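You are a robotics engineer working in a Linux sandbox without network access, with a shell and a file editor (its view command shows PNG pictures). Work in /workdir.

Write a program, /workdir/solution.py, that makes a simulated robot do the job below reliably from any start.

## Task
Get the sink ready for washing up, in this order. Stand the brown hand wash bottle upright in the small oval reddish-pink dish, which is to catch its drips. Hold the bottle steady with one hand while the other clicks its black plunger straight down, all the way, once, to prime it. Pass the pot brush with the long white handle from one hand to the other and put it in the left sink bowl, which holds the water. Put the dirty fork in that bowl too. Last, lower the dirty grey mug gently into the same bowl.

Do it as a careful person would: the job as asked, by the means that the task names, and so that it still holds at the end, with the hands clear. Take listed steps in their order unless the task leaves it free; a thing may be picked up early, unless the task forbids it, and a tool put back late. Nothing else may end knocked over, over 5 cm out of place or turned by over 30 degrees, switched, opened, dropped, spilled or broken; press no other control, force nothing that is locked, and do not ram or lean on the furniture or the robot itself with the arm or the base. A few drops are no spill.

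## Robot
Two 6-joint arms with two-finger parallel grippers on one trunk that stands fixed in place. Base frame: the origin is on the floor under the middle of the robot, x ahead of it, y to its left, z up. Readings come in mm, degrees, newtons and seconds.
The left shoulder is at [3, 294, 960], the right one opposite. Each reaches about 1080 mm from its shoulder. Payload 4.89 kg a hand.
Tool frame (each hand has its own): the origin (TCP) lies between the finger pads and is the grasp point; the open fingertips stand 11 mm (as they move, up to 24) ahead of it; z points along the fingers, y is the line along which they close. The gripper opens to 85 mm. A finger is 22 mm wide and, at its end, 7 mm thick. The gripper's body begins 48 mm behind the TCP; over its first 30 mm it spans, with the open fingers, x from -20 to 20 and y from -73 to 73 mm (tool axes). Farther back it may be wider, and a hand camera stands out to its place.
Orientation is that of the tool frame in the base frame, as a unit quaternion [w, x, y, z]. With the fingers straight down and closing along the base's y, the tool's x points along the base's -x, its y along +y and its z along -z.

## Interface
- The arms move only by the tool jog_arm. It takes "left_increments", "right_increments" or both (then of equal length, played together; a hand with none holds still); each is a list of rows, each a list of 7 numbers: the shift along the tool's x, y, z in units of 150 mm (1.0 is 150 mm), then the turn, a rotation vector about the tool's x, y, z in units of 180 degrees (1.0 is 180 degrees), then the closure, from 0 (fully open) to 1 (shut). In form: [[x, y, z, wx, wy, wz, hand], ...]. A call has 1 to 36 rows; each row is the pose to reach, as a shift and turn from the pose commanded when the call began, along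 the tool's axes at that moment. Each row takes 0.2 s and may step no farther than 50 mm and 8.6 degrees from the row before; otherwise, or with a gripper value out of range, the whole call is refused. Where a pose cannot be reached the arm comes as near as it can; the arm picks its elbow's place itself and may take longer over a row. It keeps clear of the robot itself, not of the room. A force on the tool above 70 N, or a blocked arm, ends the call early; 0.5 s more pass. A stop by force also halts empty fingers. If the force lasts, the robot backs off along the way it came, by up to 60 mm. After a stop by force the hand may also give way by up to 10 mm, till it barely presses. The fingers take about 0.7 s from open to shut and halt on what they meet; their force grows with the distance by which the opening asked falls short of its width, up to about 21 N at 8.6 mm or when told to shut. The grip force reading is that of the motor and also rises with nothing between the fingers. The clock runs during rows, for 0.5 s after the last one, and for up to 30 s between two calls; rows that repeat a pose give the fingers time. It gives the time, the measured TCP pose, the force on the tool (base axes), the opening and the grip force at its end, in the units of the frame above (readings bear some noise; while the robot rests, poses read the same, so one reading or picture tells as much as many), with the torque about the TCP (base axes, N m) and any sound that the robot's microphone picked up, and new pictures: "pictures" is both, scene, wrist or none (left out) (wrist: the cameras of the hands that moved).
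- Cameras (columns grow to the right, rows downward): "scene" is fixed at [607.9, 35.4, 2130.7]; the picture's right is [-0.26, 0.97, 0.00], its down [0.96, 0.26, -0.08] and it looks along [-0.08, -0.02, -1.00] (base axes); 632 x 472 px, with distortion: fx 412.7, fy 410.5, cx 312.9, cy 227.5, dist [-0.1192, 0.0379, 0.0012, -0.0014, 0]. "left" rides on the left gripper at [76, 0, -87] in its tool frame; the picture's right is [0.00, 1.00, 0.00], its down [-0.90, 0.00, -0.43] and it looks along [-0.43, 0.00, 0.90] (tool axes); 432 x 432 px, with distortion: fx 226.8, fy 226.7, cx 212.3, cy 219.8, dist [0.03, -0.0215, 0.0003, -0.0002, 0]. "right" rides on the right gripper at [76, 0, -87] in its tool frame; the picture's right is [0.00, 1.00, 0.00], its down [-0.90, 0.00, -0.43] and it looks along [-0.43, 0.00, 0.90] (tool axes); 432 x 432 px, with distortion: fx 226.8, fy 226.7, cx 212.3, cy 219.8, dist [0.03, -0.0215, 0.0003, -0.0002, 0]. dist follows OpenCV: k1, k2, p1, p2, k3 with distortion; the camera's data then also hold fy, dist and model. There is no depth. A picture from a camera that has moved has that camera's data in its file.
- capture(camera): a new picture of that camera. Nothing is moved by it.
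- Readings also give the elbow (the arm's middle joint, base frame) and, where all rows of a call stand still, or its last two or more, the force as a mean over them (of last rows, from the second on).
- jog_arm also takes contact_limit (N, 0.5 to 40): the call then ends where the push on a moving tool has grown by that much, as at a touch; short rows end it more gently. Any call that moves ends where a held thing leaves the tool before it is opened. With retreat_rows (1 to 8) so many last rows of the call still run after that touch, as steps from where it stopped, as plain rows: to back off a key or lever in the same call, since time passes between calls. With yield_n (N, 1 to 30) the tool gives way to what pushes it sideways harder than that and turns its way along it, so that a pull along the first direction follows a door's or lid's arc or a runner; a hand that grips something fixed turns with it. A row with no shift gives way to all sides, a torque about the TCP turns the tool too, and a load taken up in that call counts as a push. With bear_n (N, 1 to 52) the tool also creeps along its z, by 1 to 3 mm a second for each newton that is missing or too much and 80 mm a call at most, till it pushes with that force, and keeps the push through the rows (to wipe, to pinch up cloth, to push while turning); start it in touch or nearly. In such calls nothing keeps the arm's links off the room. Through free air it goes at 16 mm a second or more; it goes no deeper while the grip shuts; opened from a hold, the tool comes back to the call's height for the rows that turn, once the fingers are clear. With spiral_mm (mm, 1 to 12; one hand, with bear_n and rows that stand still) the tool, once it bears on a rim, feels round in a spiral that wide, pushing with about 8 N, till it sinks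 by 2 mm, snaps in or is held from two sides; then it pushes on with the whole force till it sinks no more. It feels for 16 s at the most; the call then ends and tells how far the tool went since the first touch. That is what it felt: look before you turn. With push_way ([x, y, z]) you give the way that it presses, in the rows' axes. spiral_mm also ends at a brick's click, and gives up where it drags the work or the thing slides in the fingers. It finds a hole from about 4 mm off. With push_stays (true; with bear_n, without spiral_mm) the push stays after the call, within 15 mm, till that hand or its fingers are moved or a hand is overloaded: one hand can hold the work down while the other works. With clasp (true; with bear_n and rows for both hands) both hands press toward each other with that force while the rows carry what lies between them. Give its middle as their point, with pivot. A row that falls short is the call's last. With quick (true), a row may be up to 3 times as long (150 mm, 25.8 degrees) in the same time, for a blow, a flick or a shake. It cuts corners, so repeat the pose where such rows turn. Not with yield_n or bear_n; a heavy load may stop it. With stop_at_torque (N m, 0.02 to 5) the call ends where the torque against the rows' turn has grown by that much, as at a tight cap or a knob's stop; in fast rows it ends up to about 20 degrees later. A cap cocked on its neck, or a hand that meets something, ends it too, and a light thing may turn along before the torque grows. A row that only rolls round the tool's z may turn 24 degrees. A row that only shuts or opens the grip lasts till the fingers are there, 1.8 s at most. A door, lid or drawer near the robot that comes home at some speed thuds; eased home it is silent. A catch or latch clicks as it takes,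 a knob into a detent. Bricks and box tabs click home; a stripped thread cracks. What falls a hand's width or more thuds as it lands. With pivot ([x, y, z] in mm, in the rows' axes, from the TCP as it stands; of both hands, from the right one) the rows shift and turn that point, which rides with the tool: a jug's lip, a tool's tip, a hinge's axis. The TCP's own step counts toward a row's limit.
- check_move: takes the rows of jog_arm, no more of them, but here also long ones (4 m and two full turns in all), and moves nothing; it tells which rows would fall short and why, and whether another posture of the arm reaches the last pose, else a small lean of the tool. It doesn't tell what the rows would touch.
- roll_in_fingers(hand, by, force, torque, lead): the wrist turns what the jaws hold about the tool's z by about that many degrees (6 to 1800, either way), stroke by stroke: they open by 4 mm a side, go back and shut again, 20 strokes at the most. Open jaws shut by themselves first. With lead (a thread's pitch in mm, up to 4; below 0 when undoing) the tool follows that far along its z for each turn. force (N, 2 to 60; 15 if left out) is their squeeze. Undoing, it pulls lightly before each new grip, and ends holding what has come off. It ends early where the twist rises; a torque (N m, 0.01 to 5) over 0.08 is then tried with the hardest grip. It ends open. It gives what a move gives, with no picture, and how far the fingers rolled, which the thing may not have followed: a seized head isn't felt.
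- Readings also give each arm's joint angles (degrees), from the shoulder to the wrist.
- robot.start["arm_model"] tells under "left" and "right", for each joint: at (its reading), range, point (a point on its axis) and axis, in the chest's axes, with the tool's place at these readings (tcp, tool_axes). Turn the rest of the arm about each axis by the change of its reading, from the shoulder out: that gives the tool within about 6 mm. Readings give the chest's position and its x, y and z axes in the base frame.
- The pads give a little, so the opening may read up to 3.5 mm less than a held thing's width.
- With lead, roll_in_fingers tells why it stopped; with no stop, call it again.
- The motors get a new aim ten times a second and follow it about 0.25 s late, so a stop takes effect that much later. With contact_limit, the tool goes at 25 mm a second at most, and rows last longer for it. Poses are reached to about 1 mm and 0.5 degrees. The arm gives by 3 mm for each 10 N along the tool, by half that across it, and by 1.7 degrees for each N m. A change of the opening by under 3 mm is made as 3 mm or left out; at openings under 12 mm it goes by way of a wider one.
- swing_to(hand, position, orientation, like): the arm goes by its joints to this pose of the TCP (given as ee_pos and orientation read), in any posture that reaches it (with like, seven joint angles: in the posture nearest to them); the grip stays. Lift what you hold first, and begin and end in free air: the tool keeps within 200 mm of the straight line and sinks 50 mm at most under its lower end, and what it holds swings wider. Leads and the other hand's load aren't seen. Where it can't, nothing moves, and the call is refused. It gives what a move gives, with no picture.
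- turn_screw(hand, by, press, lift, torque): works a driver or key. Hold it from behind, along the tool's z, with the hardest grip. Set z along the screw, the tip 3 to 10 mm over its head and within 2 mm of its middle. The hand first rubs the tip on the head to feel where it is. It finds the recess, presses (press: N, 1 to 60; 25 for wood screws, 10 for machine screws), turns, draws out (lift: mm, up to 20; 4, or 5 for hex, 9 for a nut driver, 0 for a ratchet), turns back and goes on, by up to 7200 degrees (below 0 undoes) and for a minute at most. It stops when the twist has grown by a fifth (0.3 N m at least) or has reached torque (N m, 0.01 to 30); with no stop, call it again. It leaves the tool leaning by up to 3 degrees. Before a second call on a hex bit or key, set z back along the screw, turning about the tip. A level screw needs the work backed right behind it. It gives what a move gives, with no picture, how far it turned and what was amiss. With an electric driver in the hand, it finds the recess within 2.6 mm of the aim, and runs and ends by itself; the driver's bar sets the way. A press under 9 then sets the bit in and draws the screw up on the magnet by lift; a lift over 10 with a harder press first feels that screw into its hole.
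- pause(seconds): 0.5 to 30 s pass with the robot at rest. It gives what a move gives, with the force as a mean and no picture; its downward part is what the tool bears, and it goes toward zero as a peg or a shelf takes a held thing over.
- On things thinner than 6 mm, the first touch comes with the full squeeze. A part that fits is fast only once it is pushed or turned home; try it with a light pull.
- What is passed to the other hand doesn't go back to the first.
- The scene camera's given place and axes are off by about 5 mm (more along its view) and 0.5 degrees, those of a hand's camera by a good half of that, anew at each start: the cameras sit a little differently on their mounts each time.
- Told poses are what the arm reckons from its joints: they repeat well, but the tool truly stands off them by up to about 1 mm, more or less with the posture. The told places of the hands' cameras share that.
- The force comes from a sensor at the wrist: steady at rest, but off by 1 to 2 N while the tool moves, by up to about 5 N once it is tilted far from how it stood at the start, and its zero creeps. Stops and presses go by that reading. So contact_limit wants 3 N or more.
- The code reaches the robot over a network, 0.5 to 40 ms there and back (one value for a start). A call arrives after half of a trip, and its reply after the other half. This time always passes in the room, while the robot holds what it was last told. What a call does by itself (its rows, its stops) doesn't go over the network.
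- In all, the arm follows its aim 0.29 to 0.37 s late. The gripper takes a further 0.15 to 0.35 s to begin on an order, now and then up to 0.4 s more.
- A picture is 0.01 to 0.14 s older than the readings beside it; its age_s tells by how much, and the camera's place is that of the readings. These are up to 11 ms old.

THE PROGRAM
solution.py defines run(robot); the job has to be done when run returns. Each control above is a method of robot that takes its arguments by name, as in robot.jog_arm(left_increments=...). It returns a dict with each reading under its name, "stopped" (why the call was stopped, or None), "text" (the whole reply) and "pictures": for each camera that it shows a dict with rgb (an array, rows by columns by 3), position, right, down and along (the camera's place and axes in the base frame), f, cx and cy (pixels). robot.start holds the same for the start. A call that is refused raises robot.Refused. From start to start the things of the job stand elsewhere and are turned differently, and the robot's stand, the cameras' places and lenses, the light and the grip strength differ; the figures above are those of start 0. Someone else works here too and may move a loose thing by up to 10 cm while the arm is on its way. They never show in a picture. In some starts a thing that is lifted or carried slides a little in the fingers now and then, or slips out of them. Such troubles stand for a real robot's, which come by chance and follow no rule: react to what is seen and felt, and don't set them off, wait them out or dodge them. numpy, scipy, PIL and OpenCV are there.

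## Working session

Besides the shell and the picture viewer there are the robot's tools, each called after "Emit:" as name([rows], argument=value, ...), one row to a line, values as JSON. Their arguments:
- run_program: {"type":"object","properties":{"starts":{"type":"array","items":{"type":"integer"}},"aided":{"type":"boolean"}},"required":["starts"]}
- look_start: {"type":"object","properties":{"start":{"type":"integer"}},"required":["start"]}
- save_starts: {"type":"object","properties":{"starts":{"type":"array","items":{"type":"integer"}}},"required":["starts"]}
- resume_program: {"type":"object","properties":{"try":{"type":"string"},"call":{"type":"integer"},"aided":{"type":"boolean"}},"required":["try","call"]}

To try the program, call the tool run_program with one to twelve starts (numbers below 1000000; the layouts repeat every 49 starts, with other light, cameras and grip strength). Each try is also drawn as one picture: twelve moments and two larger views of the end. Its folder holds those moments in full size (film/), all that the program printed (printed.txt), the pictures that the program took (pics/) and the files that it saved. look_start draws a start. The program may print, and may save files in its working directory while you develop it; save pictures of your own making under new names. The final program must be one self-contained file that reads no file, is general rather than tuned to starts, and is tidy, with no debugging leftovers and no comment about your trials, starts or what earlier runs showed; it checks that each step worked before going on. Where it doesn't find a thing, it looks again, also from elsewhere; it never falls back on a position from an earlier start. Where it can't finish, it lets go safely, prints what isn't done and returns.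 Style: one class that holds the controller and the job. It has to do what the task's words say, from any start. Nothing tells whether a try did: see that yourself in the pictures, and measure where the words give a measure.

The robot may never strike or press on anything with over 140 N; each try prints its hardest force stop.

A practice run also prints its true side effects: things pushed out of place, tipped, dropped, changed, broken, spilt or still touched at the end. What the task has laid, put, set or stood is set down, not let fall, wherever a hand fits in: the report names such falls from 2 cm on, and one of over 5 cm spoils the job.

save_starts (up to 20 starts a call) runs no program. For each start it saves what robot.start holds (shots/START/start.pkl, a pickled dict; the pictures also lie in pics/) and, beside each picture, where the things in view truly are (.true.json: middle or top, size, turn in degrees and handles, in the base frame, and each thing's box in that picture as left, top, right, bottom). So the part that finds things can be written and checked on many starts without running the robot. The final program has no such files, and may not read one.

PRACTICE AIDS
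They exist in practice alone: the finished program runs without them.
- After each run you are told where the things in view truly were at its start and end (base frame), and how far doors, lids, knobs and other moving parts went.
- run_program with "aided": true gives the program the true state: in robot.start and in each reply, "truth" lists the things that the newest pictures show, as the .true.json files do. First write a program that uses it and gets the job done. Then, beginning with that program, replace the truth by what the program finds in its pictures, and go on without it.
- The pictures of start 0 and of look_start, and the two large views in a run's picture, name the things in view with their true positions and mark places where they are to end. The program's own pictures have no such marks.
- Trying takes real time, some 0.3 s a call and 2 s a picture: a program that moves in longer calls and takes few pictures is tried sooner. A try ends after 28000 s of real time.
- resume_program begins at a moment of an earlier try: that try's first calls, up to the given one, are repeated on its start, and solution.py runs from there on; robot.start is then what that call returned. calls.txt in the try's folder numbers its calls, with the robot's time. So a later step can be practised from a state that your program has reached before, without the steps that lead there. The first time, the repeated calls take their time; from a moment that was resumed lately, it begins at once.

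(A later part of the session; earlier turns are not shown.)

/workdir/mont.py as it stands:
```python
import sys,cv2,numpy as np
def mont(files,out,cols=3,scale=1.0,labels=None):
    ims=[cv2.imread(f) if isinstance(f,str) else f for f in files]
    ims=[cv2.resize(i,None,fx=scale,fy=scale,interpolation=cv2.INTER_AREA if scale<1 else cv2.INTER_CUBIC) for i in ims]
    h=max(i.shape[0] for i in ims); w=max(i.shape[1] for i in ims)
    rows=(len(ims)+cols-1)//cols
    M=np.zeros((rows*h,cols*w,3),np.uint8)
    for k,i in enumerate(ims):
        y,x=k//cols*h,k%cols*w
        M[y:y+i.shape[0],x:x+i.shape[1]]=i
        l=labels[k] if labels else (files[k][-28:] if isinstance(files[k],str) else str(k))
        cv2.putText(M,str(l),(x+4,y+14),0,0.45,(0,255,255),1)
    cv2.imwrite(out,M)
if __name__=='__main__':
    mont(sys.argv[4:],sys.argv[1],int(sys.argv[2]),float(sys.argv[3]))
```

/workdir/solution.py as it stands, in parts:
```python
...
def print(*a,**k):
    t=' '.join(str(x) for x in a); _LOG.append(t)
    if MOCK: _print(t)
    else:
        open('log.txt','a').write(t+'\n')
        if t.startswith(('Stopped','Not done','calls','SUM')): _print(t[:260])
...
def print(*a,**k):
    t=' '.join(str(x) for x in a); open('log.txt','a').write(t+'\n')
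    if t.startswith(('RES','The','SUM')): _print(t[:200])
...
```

```bash
cd /workdir && ./build.sh && cp solution.py solution_v9.py && cp -r src src_ctx10a && wc -l solution.py && python -c "import solution; print('ok')" && grep -n "truth\|open(\|pickle\|scen" solution.py | grep -v scene | head; cat build.sh; cat endv.py | head -40
```

```text
1496 solution.py
1496 solution.py
ok
#!/bin/sh
cd /workdir
cat src/1_head.py src/2_vision.py src/3_job.py > solution.py
[ "$1" = dev ] && cat dev.py >> solution.py
python3 -c "import ast;ast.parse(open('solution.py').read())" && wc -l solution.py
# last close view of the left bowl in each try: python3 endv.py run
import sys,glob,json,cv2,numpy as np,re
from mont import mont
ims=[];L=[]
for d in sorted(glob.glob(f'runs/{sys.argv[1]}_start*'),key=lambda s:int(s.split('start')[1])):
    fs=sorted(glob.glob(d+'/pics/*.png'),key=lambda s:int(re.findall(r'(\d+)_\w+\.png',s)[0]))
    pick=None
    for f in fs[::-1]:
        j=json.load(open(f[:-4]+'.json'))
        a=j.get('along') or j.get('camera',{}).get('along')
        if a[2]<-0.8: pick=f;break
    im=cv2.imread(pick); im=im[20:340,50:370]; ims.append(cv2.resize(im,(440,440),interpolation=cv2.INTER_CUBIC)); L.append(d.split('start')[1]+' '+pick.split('/')[-1])
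mont(ims,'v/end.png',4,1,L)
```

Emit:
run_program(starts=[142,143,145,146,147,149,150,151,197,206,212,242])

```text
start 142: the program ran to its end; ended at 499 s after 152 calls; force stops 0; side effects: none; picture: runs/046_start142/film.png
truly, at the start (base frame, mm): hand wash bottle middle [919.0, 101.0, 1007.0], turned 109.0 degrees; trinket dish middle [423.0, 188.0, 919.0], turned 1.0 degrees; black hand wash pump middle [921.0, 102.0, 1122.0], slid to -0.0 (shut 0.0, open 12.0); pot brush middle [689.0, -572.0, 770.0], turned 12.0 degrees; left sink bowl top [688.0, -95.0, 751.0], turned -90.0 degrees; dirty fork middle [408.0, -278.0, 921.0], turned 96.0 degrees; dirty mug middle [577.0, 588.0, 957.0], turned -81.0 degrees
truly, at the end (base frame, mm): hand wash bottle middle [426.0, 189.0, 1007.0], turned -163.0 degrees; trinket dish middle [423.0, 188.0, 919.0], turned 1.0 degrees; black hand wash pump middle [425.0, 192.0, 1122.0], slid to -0.0 (shut 0.0, open 12.0); pot brush middle [704.0, -72.0, 804.0], turned 48.0 degrees; dirty mug middle [616.0, -198.0, 800.0], turned 24.0 degrees; big plastic cup middle [426.0, -928.0, 1052.0], turned -45.0 degrees; big plastic cup middle [426.0, -928.0, 1032.0], turned -113.0 degrees; big plastic cup middle [426.0, -928.0, 1012.0], turned -90.0 degrees; cleaning vinegar jug middle [572.0, -941.0, 1067.0], turned -89.0 degrees
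truly, parts that move: black hand wash pump slides from 0 (shut) to 12 (open) mm: -0 at the start, -0 to 12 on the way, -0 at the end; utensil drawer slides from 0 (shut) to 400 (open) mm: 0 at the start, 0 to 0 on the way, 0 at the end; grey hand soap pump slides from 0 (shut) to 12 (open) mm: -0 at the start, -0 to -0 on the way, -0 at the end; pull-down spray head slides from 0 (shut) to 60 (open) mm: -0 at the start, -0 to -0 on the way, -0 at the end; tap spout turns from 0 (shut) to -75 (open) degrees: 0 at the start, 0 to 0 on the way, 0 at the end; soap dispenser pump slides from 0 (shut) to 14 (open) mm: -0 at the start, -0 to -0 on the way, -0 at the end; tap lever turns from 0 (shut) to 40 (open) degrees: 0 at the start, 0 to 0 on the way, 0 at the end; tap heat collar turns from 0 (shut) to 60 (open) degrees: 0 at the start, 0 to 0 on the way, 0 at the end
Done: stand the bottle in the dish
Done: prime the pump
Done: pass the brush into the left bowl
Done: put the fork into the left bowl
Done: lower the mug into the left bowl
Done: see that the bottle still stands in the dish

start 143: the program ran to its end; ended at 437 s after 145 calls; force stops 0; side effects: none; picture: runs/046_start143/film.png
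truly, at the start (base frame, mm): hand wash bottle middle [960.0, 91.0, 1007.0], turned -85.0 degrees; trinket dish middle [410.0, 221.0, 919.0], turned -65.0 degrees; black hand wash pump middle [958.0, 91.0, 1122.0], slid to -0.0 (shut 0.0, open 12.0); pot brush middle [689.0, -572.0, 770.0], turned 12.0 degrees; left sink bowl top [688.0, -95.0, 751.0], turned -90.0 degrees; dirty fork middle [378.0, -362.0, 921.0], turned -81.0 degrees; dirty mug middle [492.0, 650.0, 957.0], turned 88.0 degrees
truly, at the end (base frame, mm): hand wash bottle middle [409.0, 230.0, 1007.0], turned -45.0 degrees; trinket dish middle [410.0, 221.0, 919.0], turned -65.0 degrees; black hand wash pump middle [408.0, 228.0, 1122.0], slid to -0.0 (shut 0.0, open 12.0); pot brush middle [683.0, -44.0, 804.0], turned 34.0 degrees; left sink bowl top [688.0, -95.0, 751.0], turned -90.0 degrees; dirty mug middle [641.0, -179.0, 798.0], turned 10.0 degrees; big plastic cup middle [426.0, -928.0, 1052.0], turned -45.0 degrees; big plastic cup middle [426.0, -928.0, 1032.0], turned -113.0 degrees; big plastic cup middle [426.0, -928.0, 1012.0], turned -90.0 degrees; cleaning vinegar jug middle [572.0, -941.0, 1067.0], turned -89.0 degrees
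truly, parts that move: black hand wash pump slides from 0 (shut) to 12 (open) mm: -0 at the start, -0 to 12 on the way, -0 at the end; utensil drawer slides from 0 (shut) to 400 (open) mm: 0 at the start, 0 to 0 on the way, 0 at the end; grey hand soap pump slides from 0 (shut) to 12 (open) mm: -0 at the start, -0 to -0 on the way, -0 at the end; pull-down spray head slides from 0 (shut) to 60 (open) mm: -0 at the start, -0 to -0 on the way, -0 at the end; tap spout turns from 0 (shut) to -75 (open) degrees: 0 at the start, 0 to 0 on the way, 0 at the end; soap dispenser pump slides from 0 (shut) to 14 (open) mm: -0 at the start, -0 to -0 on the way, -0 at the end; tap lever turns from 0 (shut) to 40 (open) degrees: 0 at the start, 0 to 0 on the way, 0 at the end; tap heat collar turns from 0 (shut) to 60 (open) degrees: 0 at the start, 0 to 0 on the way, 0 at the end
Done: stand the bottle in the dish
Done: prime the pump
Done: pass the brush into the left bowl
Done: put the fork into the left bowl
Done: lower the mug into the left bowl
Done: see that the bottle still stands in the dish

start 145: the program ran to its end; ended at 423 s after 144 calls; force stops 0; side effects: none; picture: runs/046_start145/film.png
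truly, at the start (base frame, mm): hand wash bottle middle [935.0, 100.0, 1007.0], turned -124.0 degrees; trinket dish middle [390.0, 315.0, 919.0], turned -91.0 degrees; black hand wash pump middle [933.0, 101.0, 1122.0], slid to -0.0 (shut 0.0, open 12.0); pot brush middle [689.0, -572.0, 770.0], turned 12.0 degrees; left sink bowl top [688.0, -95.0, 751.0], turned -90.0 degrees; dirty fork middle [408.0, -430.0, 921.0], turned -90.0 degrees; dirty mug middle [435.0, 608.0, 957.0], turned -61.0 degrees
truly, at the end (base frame, mm): hand wash bottle middle [391.0, 318.0, 1007.0], turned -98.0 degrees; trinket dish middle [390.0, 315.0, 919.0], turned -91.0 degrees; black hand wash pump middle [388.0, 318.0, 1122.0], slid to -0.0 (shut 0.0, open 12.0); pot brush middle [684.0, -47.0, 804.0], turned 34.0 degrees; left sink bowl top [688.0, -95.0, 751.0], turned -90.0 degrees; dirty mug middle [638.0, -179.0, 798.0], turned 17.0 degrees; vinegar jug cap middle [576.0, -919.0, 1219.0], turned -89.0 degrees; big plastic cup middle [426.0, -928.0, 1052.0], turned -45.0 degrees; big plastic cup middle [426.0, -928.0, 1032.0], turned -113.0 degrees; big plastic cup middle [426.0, -928.0, 1012.0], turned -90.0 degrees; cleaning vinegar jug middle [572.0, -941.0, 1067.0], turned -89.0 degrees
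truly, parts that move: black hand wash pump slides from 0 (shut) to 12 (open) mm: -0 at the start, -0 to 12 on the way, -0 at the end; utensil drawer slides from 0 (shut) to 400 (open) mm: 0 at the start, 0 to 0 on the way, 0 at the end; grey hand soap pump slides from 0 (shut) to 12 (open) mm: -0 at the start, -0 to -0 on the way, -0 at the end; pull-down spray head slides from 0 (shut) to 60 (open) mm: -0 at the start, -0 to -0 on the way, -0 at the end; tap spout turns from 0 (shut) to -75 (open) degrees: 0 at the start, 0 to 0 on the way, 0 at the end; soap dispenser pump slides from 0 (shut) to 14 (open) mm: -0 at the start, -0 to -0 on the way, -0 at the end; tap lever turns from 0 (shut) to 40 (open) degrees: 0 at the start, 0 to 0 on the way, 0 at the end; tap heat collar turns from 0 (shut) to 60 (open) degrees: 0 at the start, 0 to 0 on the way, 0 at the end
Done: stand the bottle in the dish
Done: prime the pump
Done: pass the brush into the left bowl
Done: put the fork into the left bowl
Done: lower the mug into the left bowl
Done: see that the bottle still stands in the dish

start 146: the program ran to its end; ended at 442 s after 148 calls; force stops 0; side effects: none; picture: runs/046_start146/film.png
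truly, at the start (base frame, mm): hand wash bottle middle [907.0, 41.0, 1007.0], turned -93.0 degrees; trinket dish middle [365.0, 339.0, 919.0], turned -156.0 degrees; black hand wash pump middle [904.0, 41.0, 1122.0], slid to -0.0 (shut 0.0, open 12.0); pot brush middle [639.0, -622.0, 770.0], turned 12.0 degrees; left sink bowl top [638.0, -145.0, 751.0], turned -90.0 degrees; dirty fork middle [335.0, -540.0, 921.0], turned 85.0 degrees; dirty mug middle [365.0, 583.0, 957.0], turned 11.0 degrees
truly, at the end (base frame, mm): hand wash bottle middle [361.0, 341.0, 1007.0], turned -33.0 degrees; trinket dish middle [365.0, 339.0, 919.0], turned -156.0 degrees; black hand wash pump middle [360.0, 339.0, 1122.0], slid to -0.0 (shut 0.0, open 12.0); pot brush middle [648.0, -104.0, 804.0], turned 48.0 degrees; left sink bowl top [638.0, -145.0, 751.0], turned -90.0 degrees; dirty mug middle [569.0, -254.0, 800.0], turned 4.0 degrees; vinegar jug cap middle [526.0, -969.0, 1219.0], turned -89.0 degrees; pull-down spray head middle [680.0, -503.0, 1108.0], slid to -0.0 (shut 0.0, open 60.0); big plastic cup middle [376.0, -978.0, 1052.0], turned -45.0 degrees; big plastic cup middle [376.0, -978.0, 1032.0], turned -113.0 degrees; big plastic cup middle [376.0, -978.0, 1012.0], turned -90.0 degrees
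truly, parts that move: black hand wash pump slides from 0 (shut) to 12 (open) mm: -0 at the start, -0 to 12 on the way, -0 at the end; pull-down spray head slides from 0 (shut) to 60 (open) mm: -0 at the start, -0 to -0 on the way, -0 at the end; utensil drawer slides from 0 (shut) to 400 (open) mm: 0 at the start, 0 to 0 on the way, 0 at the end; grey hand soap pump slides from 0 (shut) to 12 (open) mm: -0 at the start, -0 to -0 on the way, -0 at the end; tap spout turns from 0 (shut) to -75 (open) degrees: 0 at the start, 0 to 0 on the way, 0 at the end; tap lever turns from 0 (shut) to 40 (open) degrees: 0 at the start, 0 to 0 on the way, 0 at the end; soap dispenser pump slides from 0 (shut) to 14 (open) mm: -0 at the start, -0 to -0 on the way, -0 at the end; tap heat collar turns from 0 (shut) to 60 (open) degrees: 0 at the start, 0 to 0 on the way, 0 at the end
Done: stand the bottle in the dish
Done: prime the pump
Done: pass the brush into the left bowl
Done: put the fork into the left bowl
Done: lower the mug into the left bowl
Done: see that the bottle still stands in the dish

start 147: the program ran to its end; ended at 431 s after 145 calls; force stops 0; side effects: none; picture: runs/046_start147/film.png
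truly, at the start (base frame, mm): hand wash bottle middle [883.0, 87.0, 1007.0], turned 45.0 degrees; trinket dish middle [349.0, 94.0, 919.0], turned -107.0 degrees; black hand wash pump middle [885.0, 85.0, 1122.0], slid to -0.0 (shut 0.0, open 12.0); pot brush middle [639.0, -572.0, 770.0], turned 12.0 degrees; left sink bowl top [638.0, -95.0, 751.0], turned -90.0 degrees; dirty fork middle [368.0, -297.0, 921.0], turned -84.0 degrees; dirty mug middle [369.0, 418.0, 957.0], turned 45.0 degrees
truly, at the end (base frame, mm): hand wash bottle middle [341.0, 97.0, 1007.0], turned 82.0 degrees; trinket dish middle [348.0, 95.0, 919.0], turned -105.0 degrees; black hand wash pump middle [343.0, 97.0, 1122.0], slid to -0.0 (shut 0.0, open 12.0); pot brush middle [635.0, 14.0, 804.0], turned -11.0 degrees; left sink bowl top [638.0, -95.0, 751.0], turned -90.0 degrees; dirty mug middle [592.0, -163.0, 798.0], turned -3.0 degrees; vinegar jug cap middle [526.0, -919.0, 1219.0], turned -89.0 degrees; big plastic cup middle [376.0, -928.0, 1052.0], turned -45.0 degrees; big plastic cup middle [376.0, -928.0, 1032.0], turned -113.0 degrees; big plastic cup middle [376.0, -928.0, 1012.0], turned -90.0 degrees; cleaning vinegar jug middle [522.0, -941.0, 1067.0], turned -89.0 degrees; pull-down spray head middle [680.0, -453.0, 1108.0], slid to -0.0 (shut 0.0, open 60.0)
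truly, parts that move: black hand wash pump slides from 0 (shut) to 12 (open) mm: -0 at the start, -0 to 12 on the way, -0 at the end; pull-down spray head slides from 0 (shut) to 60 (open) mm: -0 at the start, -0 to -0 on the way, -0 at the end; utensil drawer slides from 0 (shut) to 400 (open) mm: 0 at the start, 0 to 0 on the way, 0 at the end; grey hand soap pump slides from 0 (shut) to 12 (open) mm: -0 at the start, -0 to -0 on the way, -0 at the end; tap spout turns from 0 (shut) to -75 (open) degrees: 0 at the start, 0 to 0 on the way, 0 at the end; soap dispenser pump slides from 0 (shut) to 14 (open) mm: -0 at the start, -0 to -0 on the way, -0 at the end; tap heat collar turns from 0 (shut) to 60 (open) degrees: 0 at the start, 0 to 0 on the way, 0 at the end; tap lever turns from 0 (shut) to 40 (open) degrees: 0 at the start, 0 to 0 on the way, 0 at the end
Done: stand the bottle in the dish
Done: prime the pump
Done: pass the brush into the left bowl
Done: put the fork into the left bowl
Done: lower the mug into the left bowl
Done: see that the bottle still stands in the dish

start 149: the program ran to its end; ended at 426 s after 146 calls; force stops 0; side effects: none; picture: runs/046_start149/film.png
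truly, at the start (base frame, mm): hand wash bottle middle [831.0, 50.0, 1007.0], turned 129.0 degrees; trinket dish middle [293.0, 152.0, 919.0], turned 88.0 degrees; black hand wash pump middle [833.0, 51.0, 1122.0], slid to -0.0 (shut 0.0, open 12.0); pot brush middle [589.0, -622.0, 770.0], turned 12.0 degrees; left sink bowl top [588.0, -145.0, 751.0], turned -90.0 degrees; dirty fork middle [286.0, -364.0, 921.0], turned -76.0 degrees; dirty mug middle [329.0, 512.0, 957.0], turned 80.0 degrees
truly, at the end (base frame, mm): hand wash bottle middle [297.0, 153.0, 1007.0], turned 111.0 degrees; trinket dish middle [293.0, 152.0, 919.0], turned 89.0 degrees; black hand wash pump middle [299.0, 154.0, 1122.0], slid to -0.0 (shut 0.0, open 12.0); pot brush middle [603.0, -70.0, 804.0], turned 33.0 degrees; left sink bowl top [588.0, -145.0, 751.0], turned -90.0 degrees; dirty mug middle [536.0, -221.0, 798.0], turned -28.0 degrees; pull-down spray head middle [630.0, -503.0, 1108.0], slid to -0.0 (shut 0.0, open 60.0); tap spout middle [746.0, -398.0, 1314.0], turned to 0.0 degrees (shut 0.0, open -75.0)
truly, parts that move: black hand wash pump slides from 0 (shut) to 12 (open) mm: -0 at the start, -0 to 12 on the way, -0 at the end; pull-down spray head slides from 0 (shut) to 60 (open) mm: -0 at the start, -0 to -0 on the way, -0 at the end; tap spout turns from 0 (shut) to -75 (open) degrees: 0 at the start, 0 to 0 on the way, 0 at the end; utensil drawer slides from 0 (shut) to 400 (open) mm: 0 at the start, 0 to 0 on the way, 0 at the end; grey hand soap pump slides from 0 (shut) to 12 (open) mm: -0 at the start, -0 to -0 on the way, -0 at the end; soap dispenser pump slides from 0 (shut) to 14 (open) mm: -0 at the start, -0 to -0 on the way, -0 at the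 end; tap heat collar turns from 0 (shut) to 60 (open) degrees: 0 at the start, 0 to 0 on the way, 0 at the end
Done: stand the bottle in the dish
Done: prime the pump
Done: pass the brush into the left bowl
Done: put the fork into the left bowl
Done: lower the mug into the left bowl
Done: see that the bottle still stands in the dish

start 150: the program ran to its end; ended at 429 s after 145 calls; force stops 0; side effects: none; picture: runs/046_start150/film.png
truly, at the start (base frame, mm): hand wash bottle middle [893.0, 37.0, 1007.0], turned -49.0 degrees; trinket dish middle [401.0, 319.0, 919.0], turned 18.0 degrees; black hand wash pump middle [891.0, 35.0, 1122.0], slid to -0.0 (shut 0.0, open 12.0); pot brush middle [639.0, -622.0, 770.0], turned 12.0 degrees; left sink bowl top [638.0, -145.0, 751.0], turned -90.0 degrees; dirty fork middle [350.0, -400.0, 921.0], turned -90.0 degrees; dirty mug middle [431.0, 572.0, 957.0], turned 92.0 degrees
truly, at the end (base frame, mm): hand wash bottle middle [405.0, 319.0, 1007.0], turned 6.0 degrees; trinket dish middle [401.0, 319.0, 919.0], turned 18.0 degrees; black hand wash pump middle [405.0, 317.0, 1122.0], slid to -0.0 (shut 0.0, open 12.0); pot brush middle [655.0, -97.0, 804.0], turned 47.0 degrees; left sink bowl top [638.0, -145.0, 751.0], turned -90.0 degrees; dirty mug middle [537.0, -225.0, 798.0], turned -30.0 degrees; pull-down spray head middle [680.0, -503.0, 1108.0], slid to -0.0 (shut 0.0, open 60.0); big plastic cup middle [376.0, -978.0, 1052.0], turned -45.0 degrees; big plastic cup middle [376.0, -978.0, 1032.0], turned -113.0 degrees; big plastic cup middle [376.0, -978.0, 1012.0], turned -90.0 degrees
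truly, parts that move: black hand wash pump slides from 0 (shut) to 12 (open) mm: -0 at the start, -0 to 12 on the way, -0 at the end; pull-down spray head slides from 0 (shut) to 60 (open) mm: -0 at the start, -0 to -0 on the way, -0 at the end; utensil drawer slides from 0 (shut) to 400 (open) mm: 0 at the start, 0 to 0 on the way, 0 at the end; grey hand soap pump slides from 0 (shut) to 12 (open) mm: -0 at the start, -0 to -0 on the way, -0 at the end; tap spout turns from 0 (shut) to -75 (open) degrees: 0 at the start, 0 to 0 on the way, 0 at the end; soap dispenser pump slides from 0 (shut) to 14 (open) mm: -0 at the start, -0 to -0 on the way, -0 at the end; tap lever turns from 0 (shut) to 40 (open) degrees: 0 at the start, 0 to 0 on the way, 0 at the end; tap heat collar turns from 0 (shut) to 60 (open) degrees: 0 at the start, 0 to 0 on the way, 0 at the end
Done: stand the bottle in the dish
Done: prime the pump
Done: pass the brush into the left bowl
Done: put the fork into the left bowl
Done: lower the mug into the left bowl
Done: see that the bottle still stands in the dish

start 151: the program ran to its end; ended at 440 s after 147 calls; force stops 0; side effects: none; picture: runs/046_start151/film.png
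truly, at the start (base frame, mm): hand wash bottle middle [865.0, 98.0, 1007.0], turned -71.0 degrees; trinket dish middle [375.0, 423.0, 919.0], turned -124.0 degrees; black hand wash pump middle [863.0, 97.0, 1122.0], slid to -0.0 (shut 0.0, open 12.0); pot brush middle [639.0, -572.0, 770.0], turned 12.0 degrees; left sink bowl top [638.0, -95.0, 751.0], turned -90.0 degrees; dirty fork middle [354.0, -380.0, 921.0], turned -87.0 degrees; dirty mug middle [362.0, 588.0, 957.0], turned 172.0 degrees
truly, at the end (base frame, mm): hand wash bottle middle [376.0, 424.0, 1007.0], turned -65.0 degrees; trinket dish middle [375.0, 423.0, 919.0], turned -124.0 degrees; black hand wash pump middle [373.0, 423.0, 1122.0], slid to -0.0 (shut 0.0, open 12.0); pot brush middle [653.0, -54.0, 804.0], turned 48.0 degrees; left sink bowl top [638.0, -95.0, 751.0], turned -90.0 degrees; dirty mug middle [587.0, -194.0, 798.0], turned -14.0 degrees; vinegar jug cap middle [526.0, -919.0, 1219.0], turned -89.0 degrees; big plastic cup middle [376.0, -928.0, 1052.0], turned -45.0 degrees; big plastic cup middle [376.0, -928.0, 1032.0], turned -113.0 degrees; big plastic cup middle [376.0, -928.0, 1012.0], turned -90.0 degrees; cleaning vinegar jug middle [522.0, -941.0, 1067.0], turned -89.0 degrees; pull-down spray head middle [680.0, -453.0, 1108.0], slid to -0.0 (shut 0.0, open 60.0)
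truly, parts that move: black hand wash pump slides from 0 (shut) to 12 (open) mm: -0 at the start, -0 to 11.8 on the way, -0 at the end; pull-down spray head slides from 0 (shut) to 60 (open) mm: -0 at the start, -0 to -0 on the way, -0 at the end; utensil drawer slides from 0 (shut) to 400 (open) mm: 0 at the start, 0 to 0 on the way, 0 at the end; grey hand soap pump slides from 0 (shut) to 12 (open) mm: -0 at the start, -0 to -0 on the way, -0 at the end; tap spout turns from 0 (shut) to -75 (open) degrees: 0 at the start, 0 to 0 on the way, -0 at the end; soap dispenser pump slides from 0 (shut) to 14 (open) mm: -0 at the start, -0 to -0 on the way, -0 at the end; tap heat collar turns from 0 (shut) to 60 (open) degrees: 0 at the start, 0 to 0 on the way, 0 at the end; tap lever turns from 0 (shut) to 40 (open) degrees: 0 at the start, 0 to 0 on the way, 0 at the end
Done: stand the bottle in the dish
Done: prime the pump
Done: pass the brush into the left bowl
Done: put the fork into the left bowl
Done: lower the mug into the left bowl
Done: see that the bottle still stands in the dish

start 197: the program ran to its end; ended at 459 s after 146 calls; force stops 0; side effects: none; picture: runs/046_start197/film.png
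truly, at the start (base frame, mm): hand wash bottle middle [1022.0, 382.0, 1007.0], turned 124.0 degrees; trinket dish middle [478.0, 496.0, 919.0], turned 108.0 degrees; black hand wash pump middle [1024.0, 383.0, 1122.0], slid to -0.0 (shut 0.0, open 12.0); pot brush middle [739.0, -272.0, 770.0], turned 12.0 degrees; left sink bowl top [738.0, 205.0, 751.0], turned -90.0 degrees; dirty fork middle [472.0, -209.0, 921.0], turned -91.0 degrees; dirty mug middle [526.0, 955.0, 957.0], turned 27.0 degrees
truly, at the end (base frame, mm): hand wash bottle middle [477.0, 497.0, 1007.0], turned 37.0 degrees; trinket dish middle [478.0, 496.0, 919.0], turned 108.0 degrees; black hand wash pump middle [478.0, 495.0, 1122.0], slid to -0.0 (shut 0.0, open 12.0); pot brush middle [777.0, 225.0, 804.0], turned 121.0 degrees; left sink bowl top [738.0, 205.0, 751.0], turned -90.0 degrees; dirty mug middle [644.0, 127.0, 798.0], turned -29.0 degrees; big plastic cup middle [476.0, -628.0, 1052.0], turned -45.0 degrees; big plastic cup middle [476.0, -628.0, 1032.0], turned -113.0 degrees; vinegar jug cap middle [626.0, -619.0, 1219.0], turned -89.0 degrees; big plastic cup middle [476.0, -628.0, 1012.0], turned -90.0 degrees; cleaning vinegar jug middle [622.0, -641.0, 1067.0], turned -89.0 degrees
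truly, parts that move: black hand wash pump slides from 0 (shut) to 12 (open) mm: -0 at the start, -0 to 12 on the way, -0 at the end; grey hand soap pump slides from 0 (shut) to 12 (open) mm: -0 at the start, -0 to -0 on the way, -0 at the end; pull-down spray head slides from 0 (shut) to 60 (open) mm: -0 at the start, -0 to -0 on the way, -0 at the end; utensil drawer slides from 0 (shut) to 400 (open) mm: 0 at the start, 0 to 0 on the way, 0 at the end; soap dispenser pump slides from 0 (shut) to 14 (open) mm: -0 at the start, -0 to -0 on the way, -0 at the end; tap lever turns from 0 (shut) to 40 (open) degrees: 0 at the start, 0 to 0 on the way, 0 at the end; tap heat collar turns from 0 (shut) to 60 (open) degrees: 0 at the start, 0 to 0 on the way, 0 at the end; tap spout turns from 0 (shut) to -75 (open) degrees: 0 at the start, 0 to 0 on the way, 0 at the end
Done: stand the bottle in the dish
Done: prime the pump
Done: pass the brush into the left bowl
Done: put the fork into the left bowl
Done: lower the mug into the left bowl
Done: see that the bottle still stands in the dish

start 206: the program ran to its end; ended at 529 s after 170 calls; force stops 0; side effects: none; picture: runs/046_start206/film.png
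truly, at the start (base frame, mm): hand wash bottle middle [1018.0, -398.0, 1007.0], turned 11.0 degrees; trinket dish middle [519.0, -195.0, 919.0], turned -88.0 degrees; black hand wash pump middle [1018.0, -400.0, 1122.0], slid to -0.0 (shut 0.0, open 12.0); pot brush middle [739.0, -1072.0, 770.0], turned 12.0 degrees; left sink bowl top [738.0, -595.0, 751.0], turned -90.0 degrees; dirty fork middle [478.0, -791.0, 921.0], turned -91.0 degrees; dirty mug middle [479.0, 69.0, 957.0], turned 59.0 degrees
truly, at the end (base frame, mm): hand wash bottle middle [514.0, -192.0, 1007.0], turned 94.0 degrees; trinket dish middle [519.0, -195.0, 919.0], turned -88.0 degrees; black hand wash pump middle [517.0, -191.0, 1122.0], slid to -0.0 (shut 0.0, open 12.0); pot brush middle [750.0, -593.0, 804.0], turned -41.0 degrees; left sink bowl top [738.0, -595.0, 751.0], turned -90.0 degrees; dirty mug middle [689.0, -679.0, 798.0], turned 2.0 degrees
truly, parts that move: black hand wash pump slides from 0 (shut) to 12 (open) mm: -0 at the start, -0 to 12 on the way, -0 at the end; utensil drawer slides from 0 (shut) to 400 (open) mm: 0 at the start, 0 to 0 on the way, 0 at the end; grey hand soap pump slides from 0 (shut) to 12 (open) mm: -0 at the start, -0 to -0 on the way, -0 at the end; tap spout turns from 0 (shut) to -75 (open) degrees: 0 at the start, 0 to 0 on the way, 0 at the end; pull-down spray head slides from 0 (shut) to 60 (open) mm: -0 at the start, -0 to -0 on the way, -0 at the end; soap dispenser pump slides from 0 (shut) to 14 (open) mm: -0 at the start, -0 to -0 on the way, -0 at the end; tap lever turns from 0 (shut) to 40 (open) degrees: 0 at the start, 0 to 0 on the way, 0 at the end; tap heat collar turns from 0 (shut) to 60 (open) degrees: 0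 at the start, 0 to 0 on the way, 0 at the end
Done: stand the bottle in the dish
Done: prime the pump
Done: pass the brush into the left bowl
Done: put the fork into the left bowl
Done: lower the mug into the left bowl
Done: see that the bottle still stands in the dish

start 212: the program ran to its end; ended at 431 s after 144 calls; force stops 0; side effects: none; picture: runs/046_start212/film.png
truly, at the start (base frame, mm): hand wash bottle middle [873.0, 54.0, 1007.0], turned -53.0 degrees; trinket dish middle [299.0, 242.0, 919.0], turned 7.0 degrees; black hand wash pump middle [871.0, 52.0, 1122.0], slid to -0.0 (shut 0.0, open 12.0); pot brush middle [589.0, -622.0, 770.0], turned 12.0 degrees; left sink bowl top [588.0, -145.0, 751.0], turned -90.0 degrees; dirty fork middle [286.0, -506.0, 921.0], turned -105.0 degrees; dirty mug middle [309.0, 379.0, 957.0], turned -55.0 degrees; tap spout middle [746.0, -398.0, 1314.0], turned to 0.0 degrees (shut 0.0, open -75.0); pull-down spray head middle [630.0, -503.0, 1108.0], slid to -0.0 (shut 0.0, open 60.0); tap lever middle [817.0, -399.0, 1041.0], turned to 0.0 degrees (shut 0.0, open 40.0); tap heat collar middle [826.0, -388.0, 990.0], turned to 0.0 degrees (shut 0.0, open 60.0); cutting board middle [879.0, -326.0, 1046.0], turned -90.0 degrees; grey hand soap pump middle [851.0, -70.0, 1078.0], slid to -0.0 (shut 0.0, open 12.0)
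truly, at the end (base frame, mm): hand wash bottle middle [298.0, 243.0, 1007.0], turned 0.0 degrees; trinket dish middle [299.0, 242.0, 919.0], turned 8.0 degrees; black hand wash pump middle [298.0, 241.0, 1122.0], slid to -0.0 (shut 0.0, open 12.0); pot brush middle [604.0, -73.0, 804.0], turned 33.0 degrees; left sink bowl top [588.0, -145.0, 751.0], turned -90.0 degrees; dirty mug middle [489.0, -221.0, 798.0], turned -28.0 degrees; pull-down spray head middle [630.0, -503.0, 1108.0], slid to -0.0 (shut 0.0, open 60.0); tap spout middle [746.0, -398.0, 1314.0], turned to 0.0 degrees (shut 0.0, open -75.0)
truly, parts that move: black hand wash pump slides from 0 (shut) to 12 (open) mm: -0 at the start, -0 to 12 on the way, -0 at the end; tap spout turns from 0 (shut) to -75 (open) degrees: 0 at the start, 0 to 0 on the way, 0 at the end; pull-down spray head slides from 0 (shut) to 60 (open) mm: -0 at the start, -0 to -0 on the way, -0 at the end; tap lever turns from 0 (shut) to 40 (open) degrees: 0 at the start, 0 to 0 on the way, 0 at the end; tap heat collar turns from 0 (shut) to 60 (open) degrees: 0 at the start, 0 to 0 on the way, 0 at the end; grey hand soap pump slides from 0 (shut) to 12 (open) mm: -0 at the start, -0 to -0 on the way, -0 at the end; utensil drawer slides from 0 (shut) to 400 (open) mm: 0 at the start, 0 to 0 on the way, 0 at the end; soap dispenser pump slides from 0 (shut) to 14 (open) mm: -0 at the start, -0 to -0 on the way, -0 at the end
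Done: stand the bottle in the dish
Done: prime the pump
Done: pass the brush into the left bowl
Done: put the fork into the left bowl
Done: lower the mug into the left bowl
Done: see that the bottle still stands in the dish

start 242: the program ran to its end; ended at 456 s after 152 calls; force stops 0; side effects: none; picture: runs/046_start242/film.png
truly, at the start (base frame, mm): hand wash bottle middle [906.0, -154.0, 1007.0], turned -94.0 degrees; trinket dish middle [363.0, 164.0, 919.0], turned 8.0 degrees; black hand wash pump middle [903.0, -154.0, 1122.0], slid to -0.0 (shut 0.0, open 12.0); pot brush middle [639.0, -622.0, 770.0], turned 12.0 degrees; left sink bowl top [638.0, -145.0, 751.0], turned -90.0 degrees; dirty fork middle [326.0, -464.0, 921.0], turned -94.0 degrees; dirty mug middle [362.0, 526.0, 957.0], turned 141.0 degrees
truly, at the end (base frame, mm): hand wash bottle middle [358.0, 166.0, 1007.0], turned 2.0 degrees; trinket dish middle [363.0, 164.0, 919.0], turned 8.0 degrees; black hand wash pump middle [359.0, 163.0, 1122.0], slid to -0.0 (shut 0.0, open 12.0); pot brush middle [650.0, -39.0, 804.0], turned -21.0 degrees; left sink bowl top [638.0, -145.0, 751.0], turned -90.0 degrees; dirty mug middle [585.0, -239.0, 798.0], turned -30.0 degrees; vinegar jug cap middle [526.0, -969.0, 1219.0], turned -89.0 degrees; pull-down spray head middle [680.0, -503.0, 1108.0], slid to -0.0 (shut 0.0, open 60.0); big plastic cup middle [376.0, -978.0, 1052.0], turned -45.0 degrees; big plastic cup middle [376.0, -978.0, 1032.0], turned -113.0 degrees; big plastic cup middle [376.0, -978.0, 1012.0], turned -90.0 degrees
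truly, parts that move: black hand wash pump slides from 0 (shut) to 12 (open) mm: -0 at the start, -0 to 12 on the way, -0 at the end; pull-down spray head slides from 0 (shut) to 60 (open) mm: -0 at the start, -0 to -0 on the way, -0 at the end; utensil drawer slides from 0 (shut) to 400 (open) mm: 0 at the start, 0 to 0 on the way, 0 at the end; grey hand soap pump slides from 0 (shut) to 12 (open) mm: -0 at the start, -0 to -0 on the way, -0 at the end; tap spout turns from 0 (shut) to -75 (open) degrees: 0 at the start, 0 to 0 on the way, 0 at the end; tap lever turns from 0 (shut) to 40 (open) degrees: 0 at the start, 0 to 0 on the way, 0 at the end; tap heat collar turns from 0 (shut) to 60 (open) degrees: 0 at the start, 0 to 0 on the way, 0 at the end; soap dispenser pump slides from 0 (shut) to 14 (open) mm: -0 at the start, -0 to -0 on the way, -0 at the end
Done: stand the bottle in the dish
Done: prime the pump
Done: pass the brush into the left bowl
Done: put the fork into the left bowl
Done: lower the mug into the left bowl
Done: see that the bottle still stands in the dish
```

```bash
cd /workdir && python3 endv.py 046 && for d in runs/046_start*; do echo "== $d"; grep -v "^Done" $d/printed.txt; done
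```

```text
== runs/046_start142
== runs/046_start143
== runs/046_start145
== runs/046_start146
== runs/046_start147
== runs/046_start149
== runs/046_start150
== runs/046_start151
== runs/046_start197
== runs/046_start206
== runs/046_start212
== runs/046_start242
```

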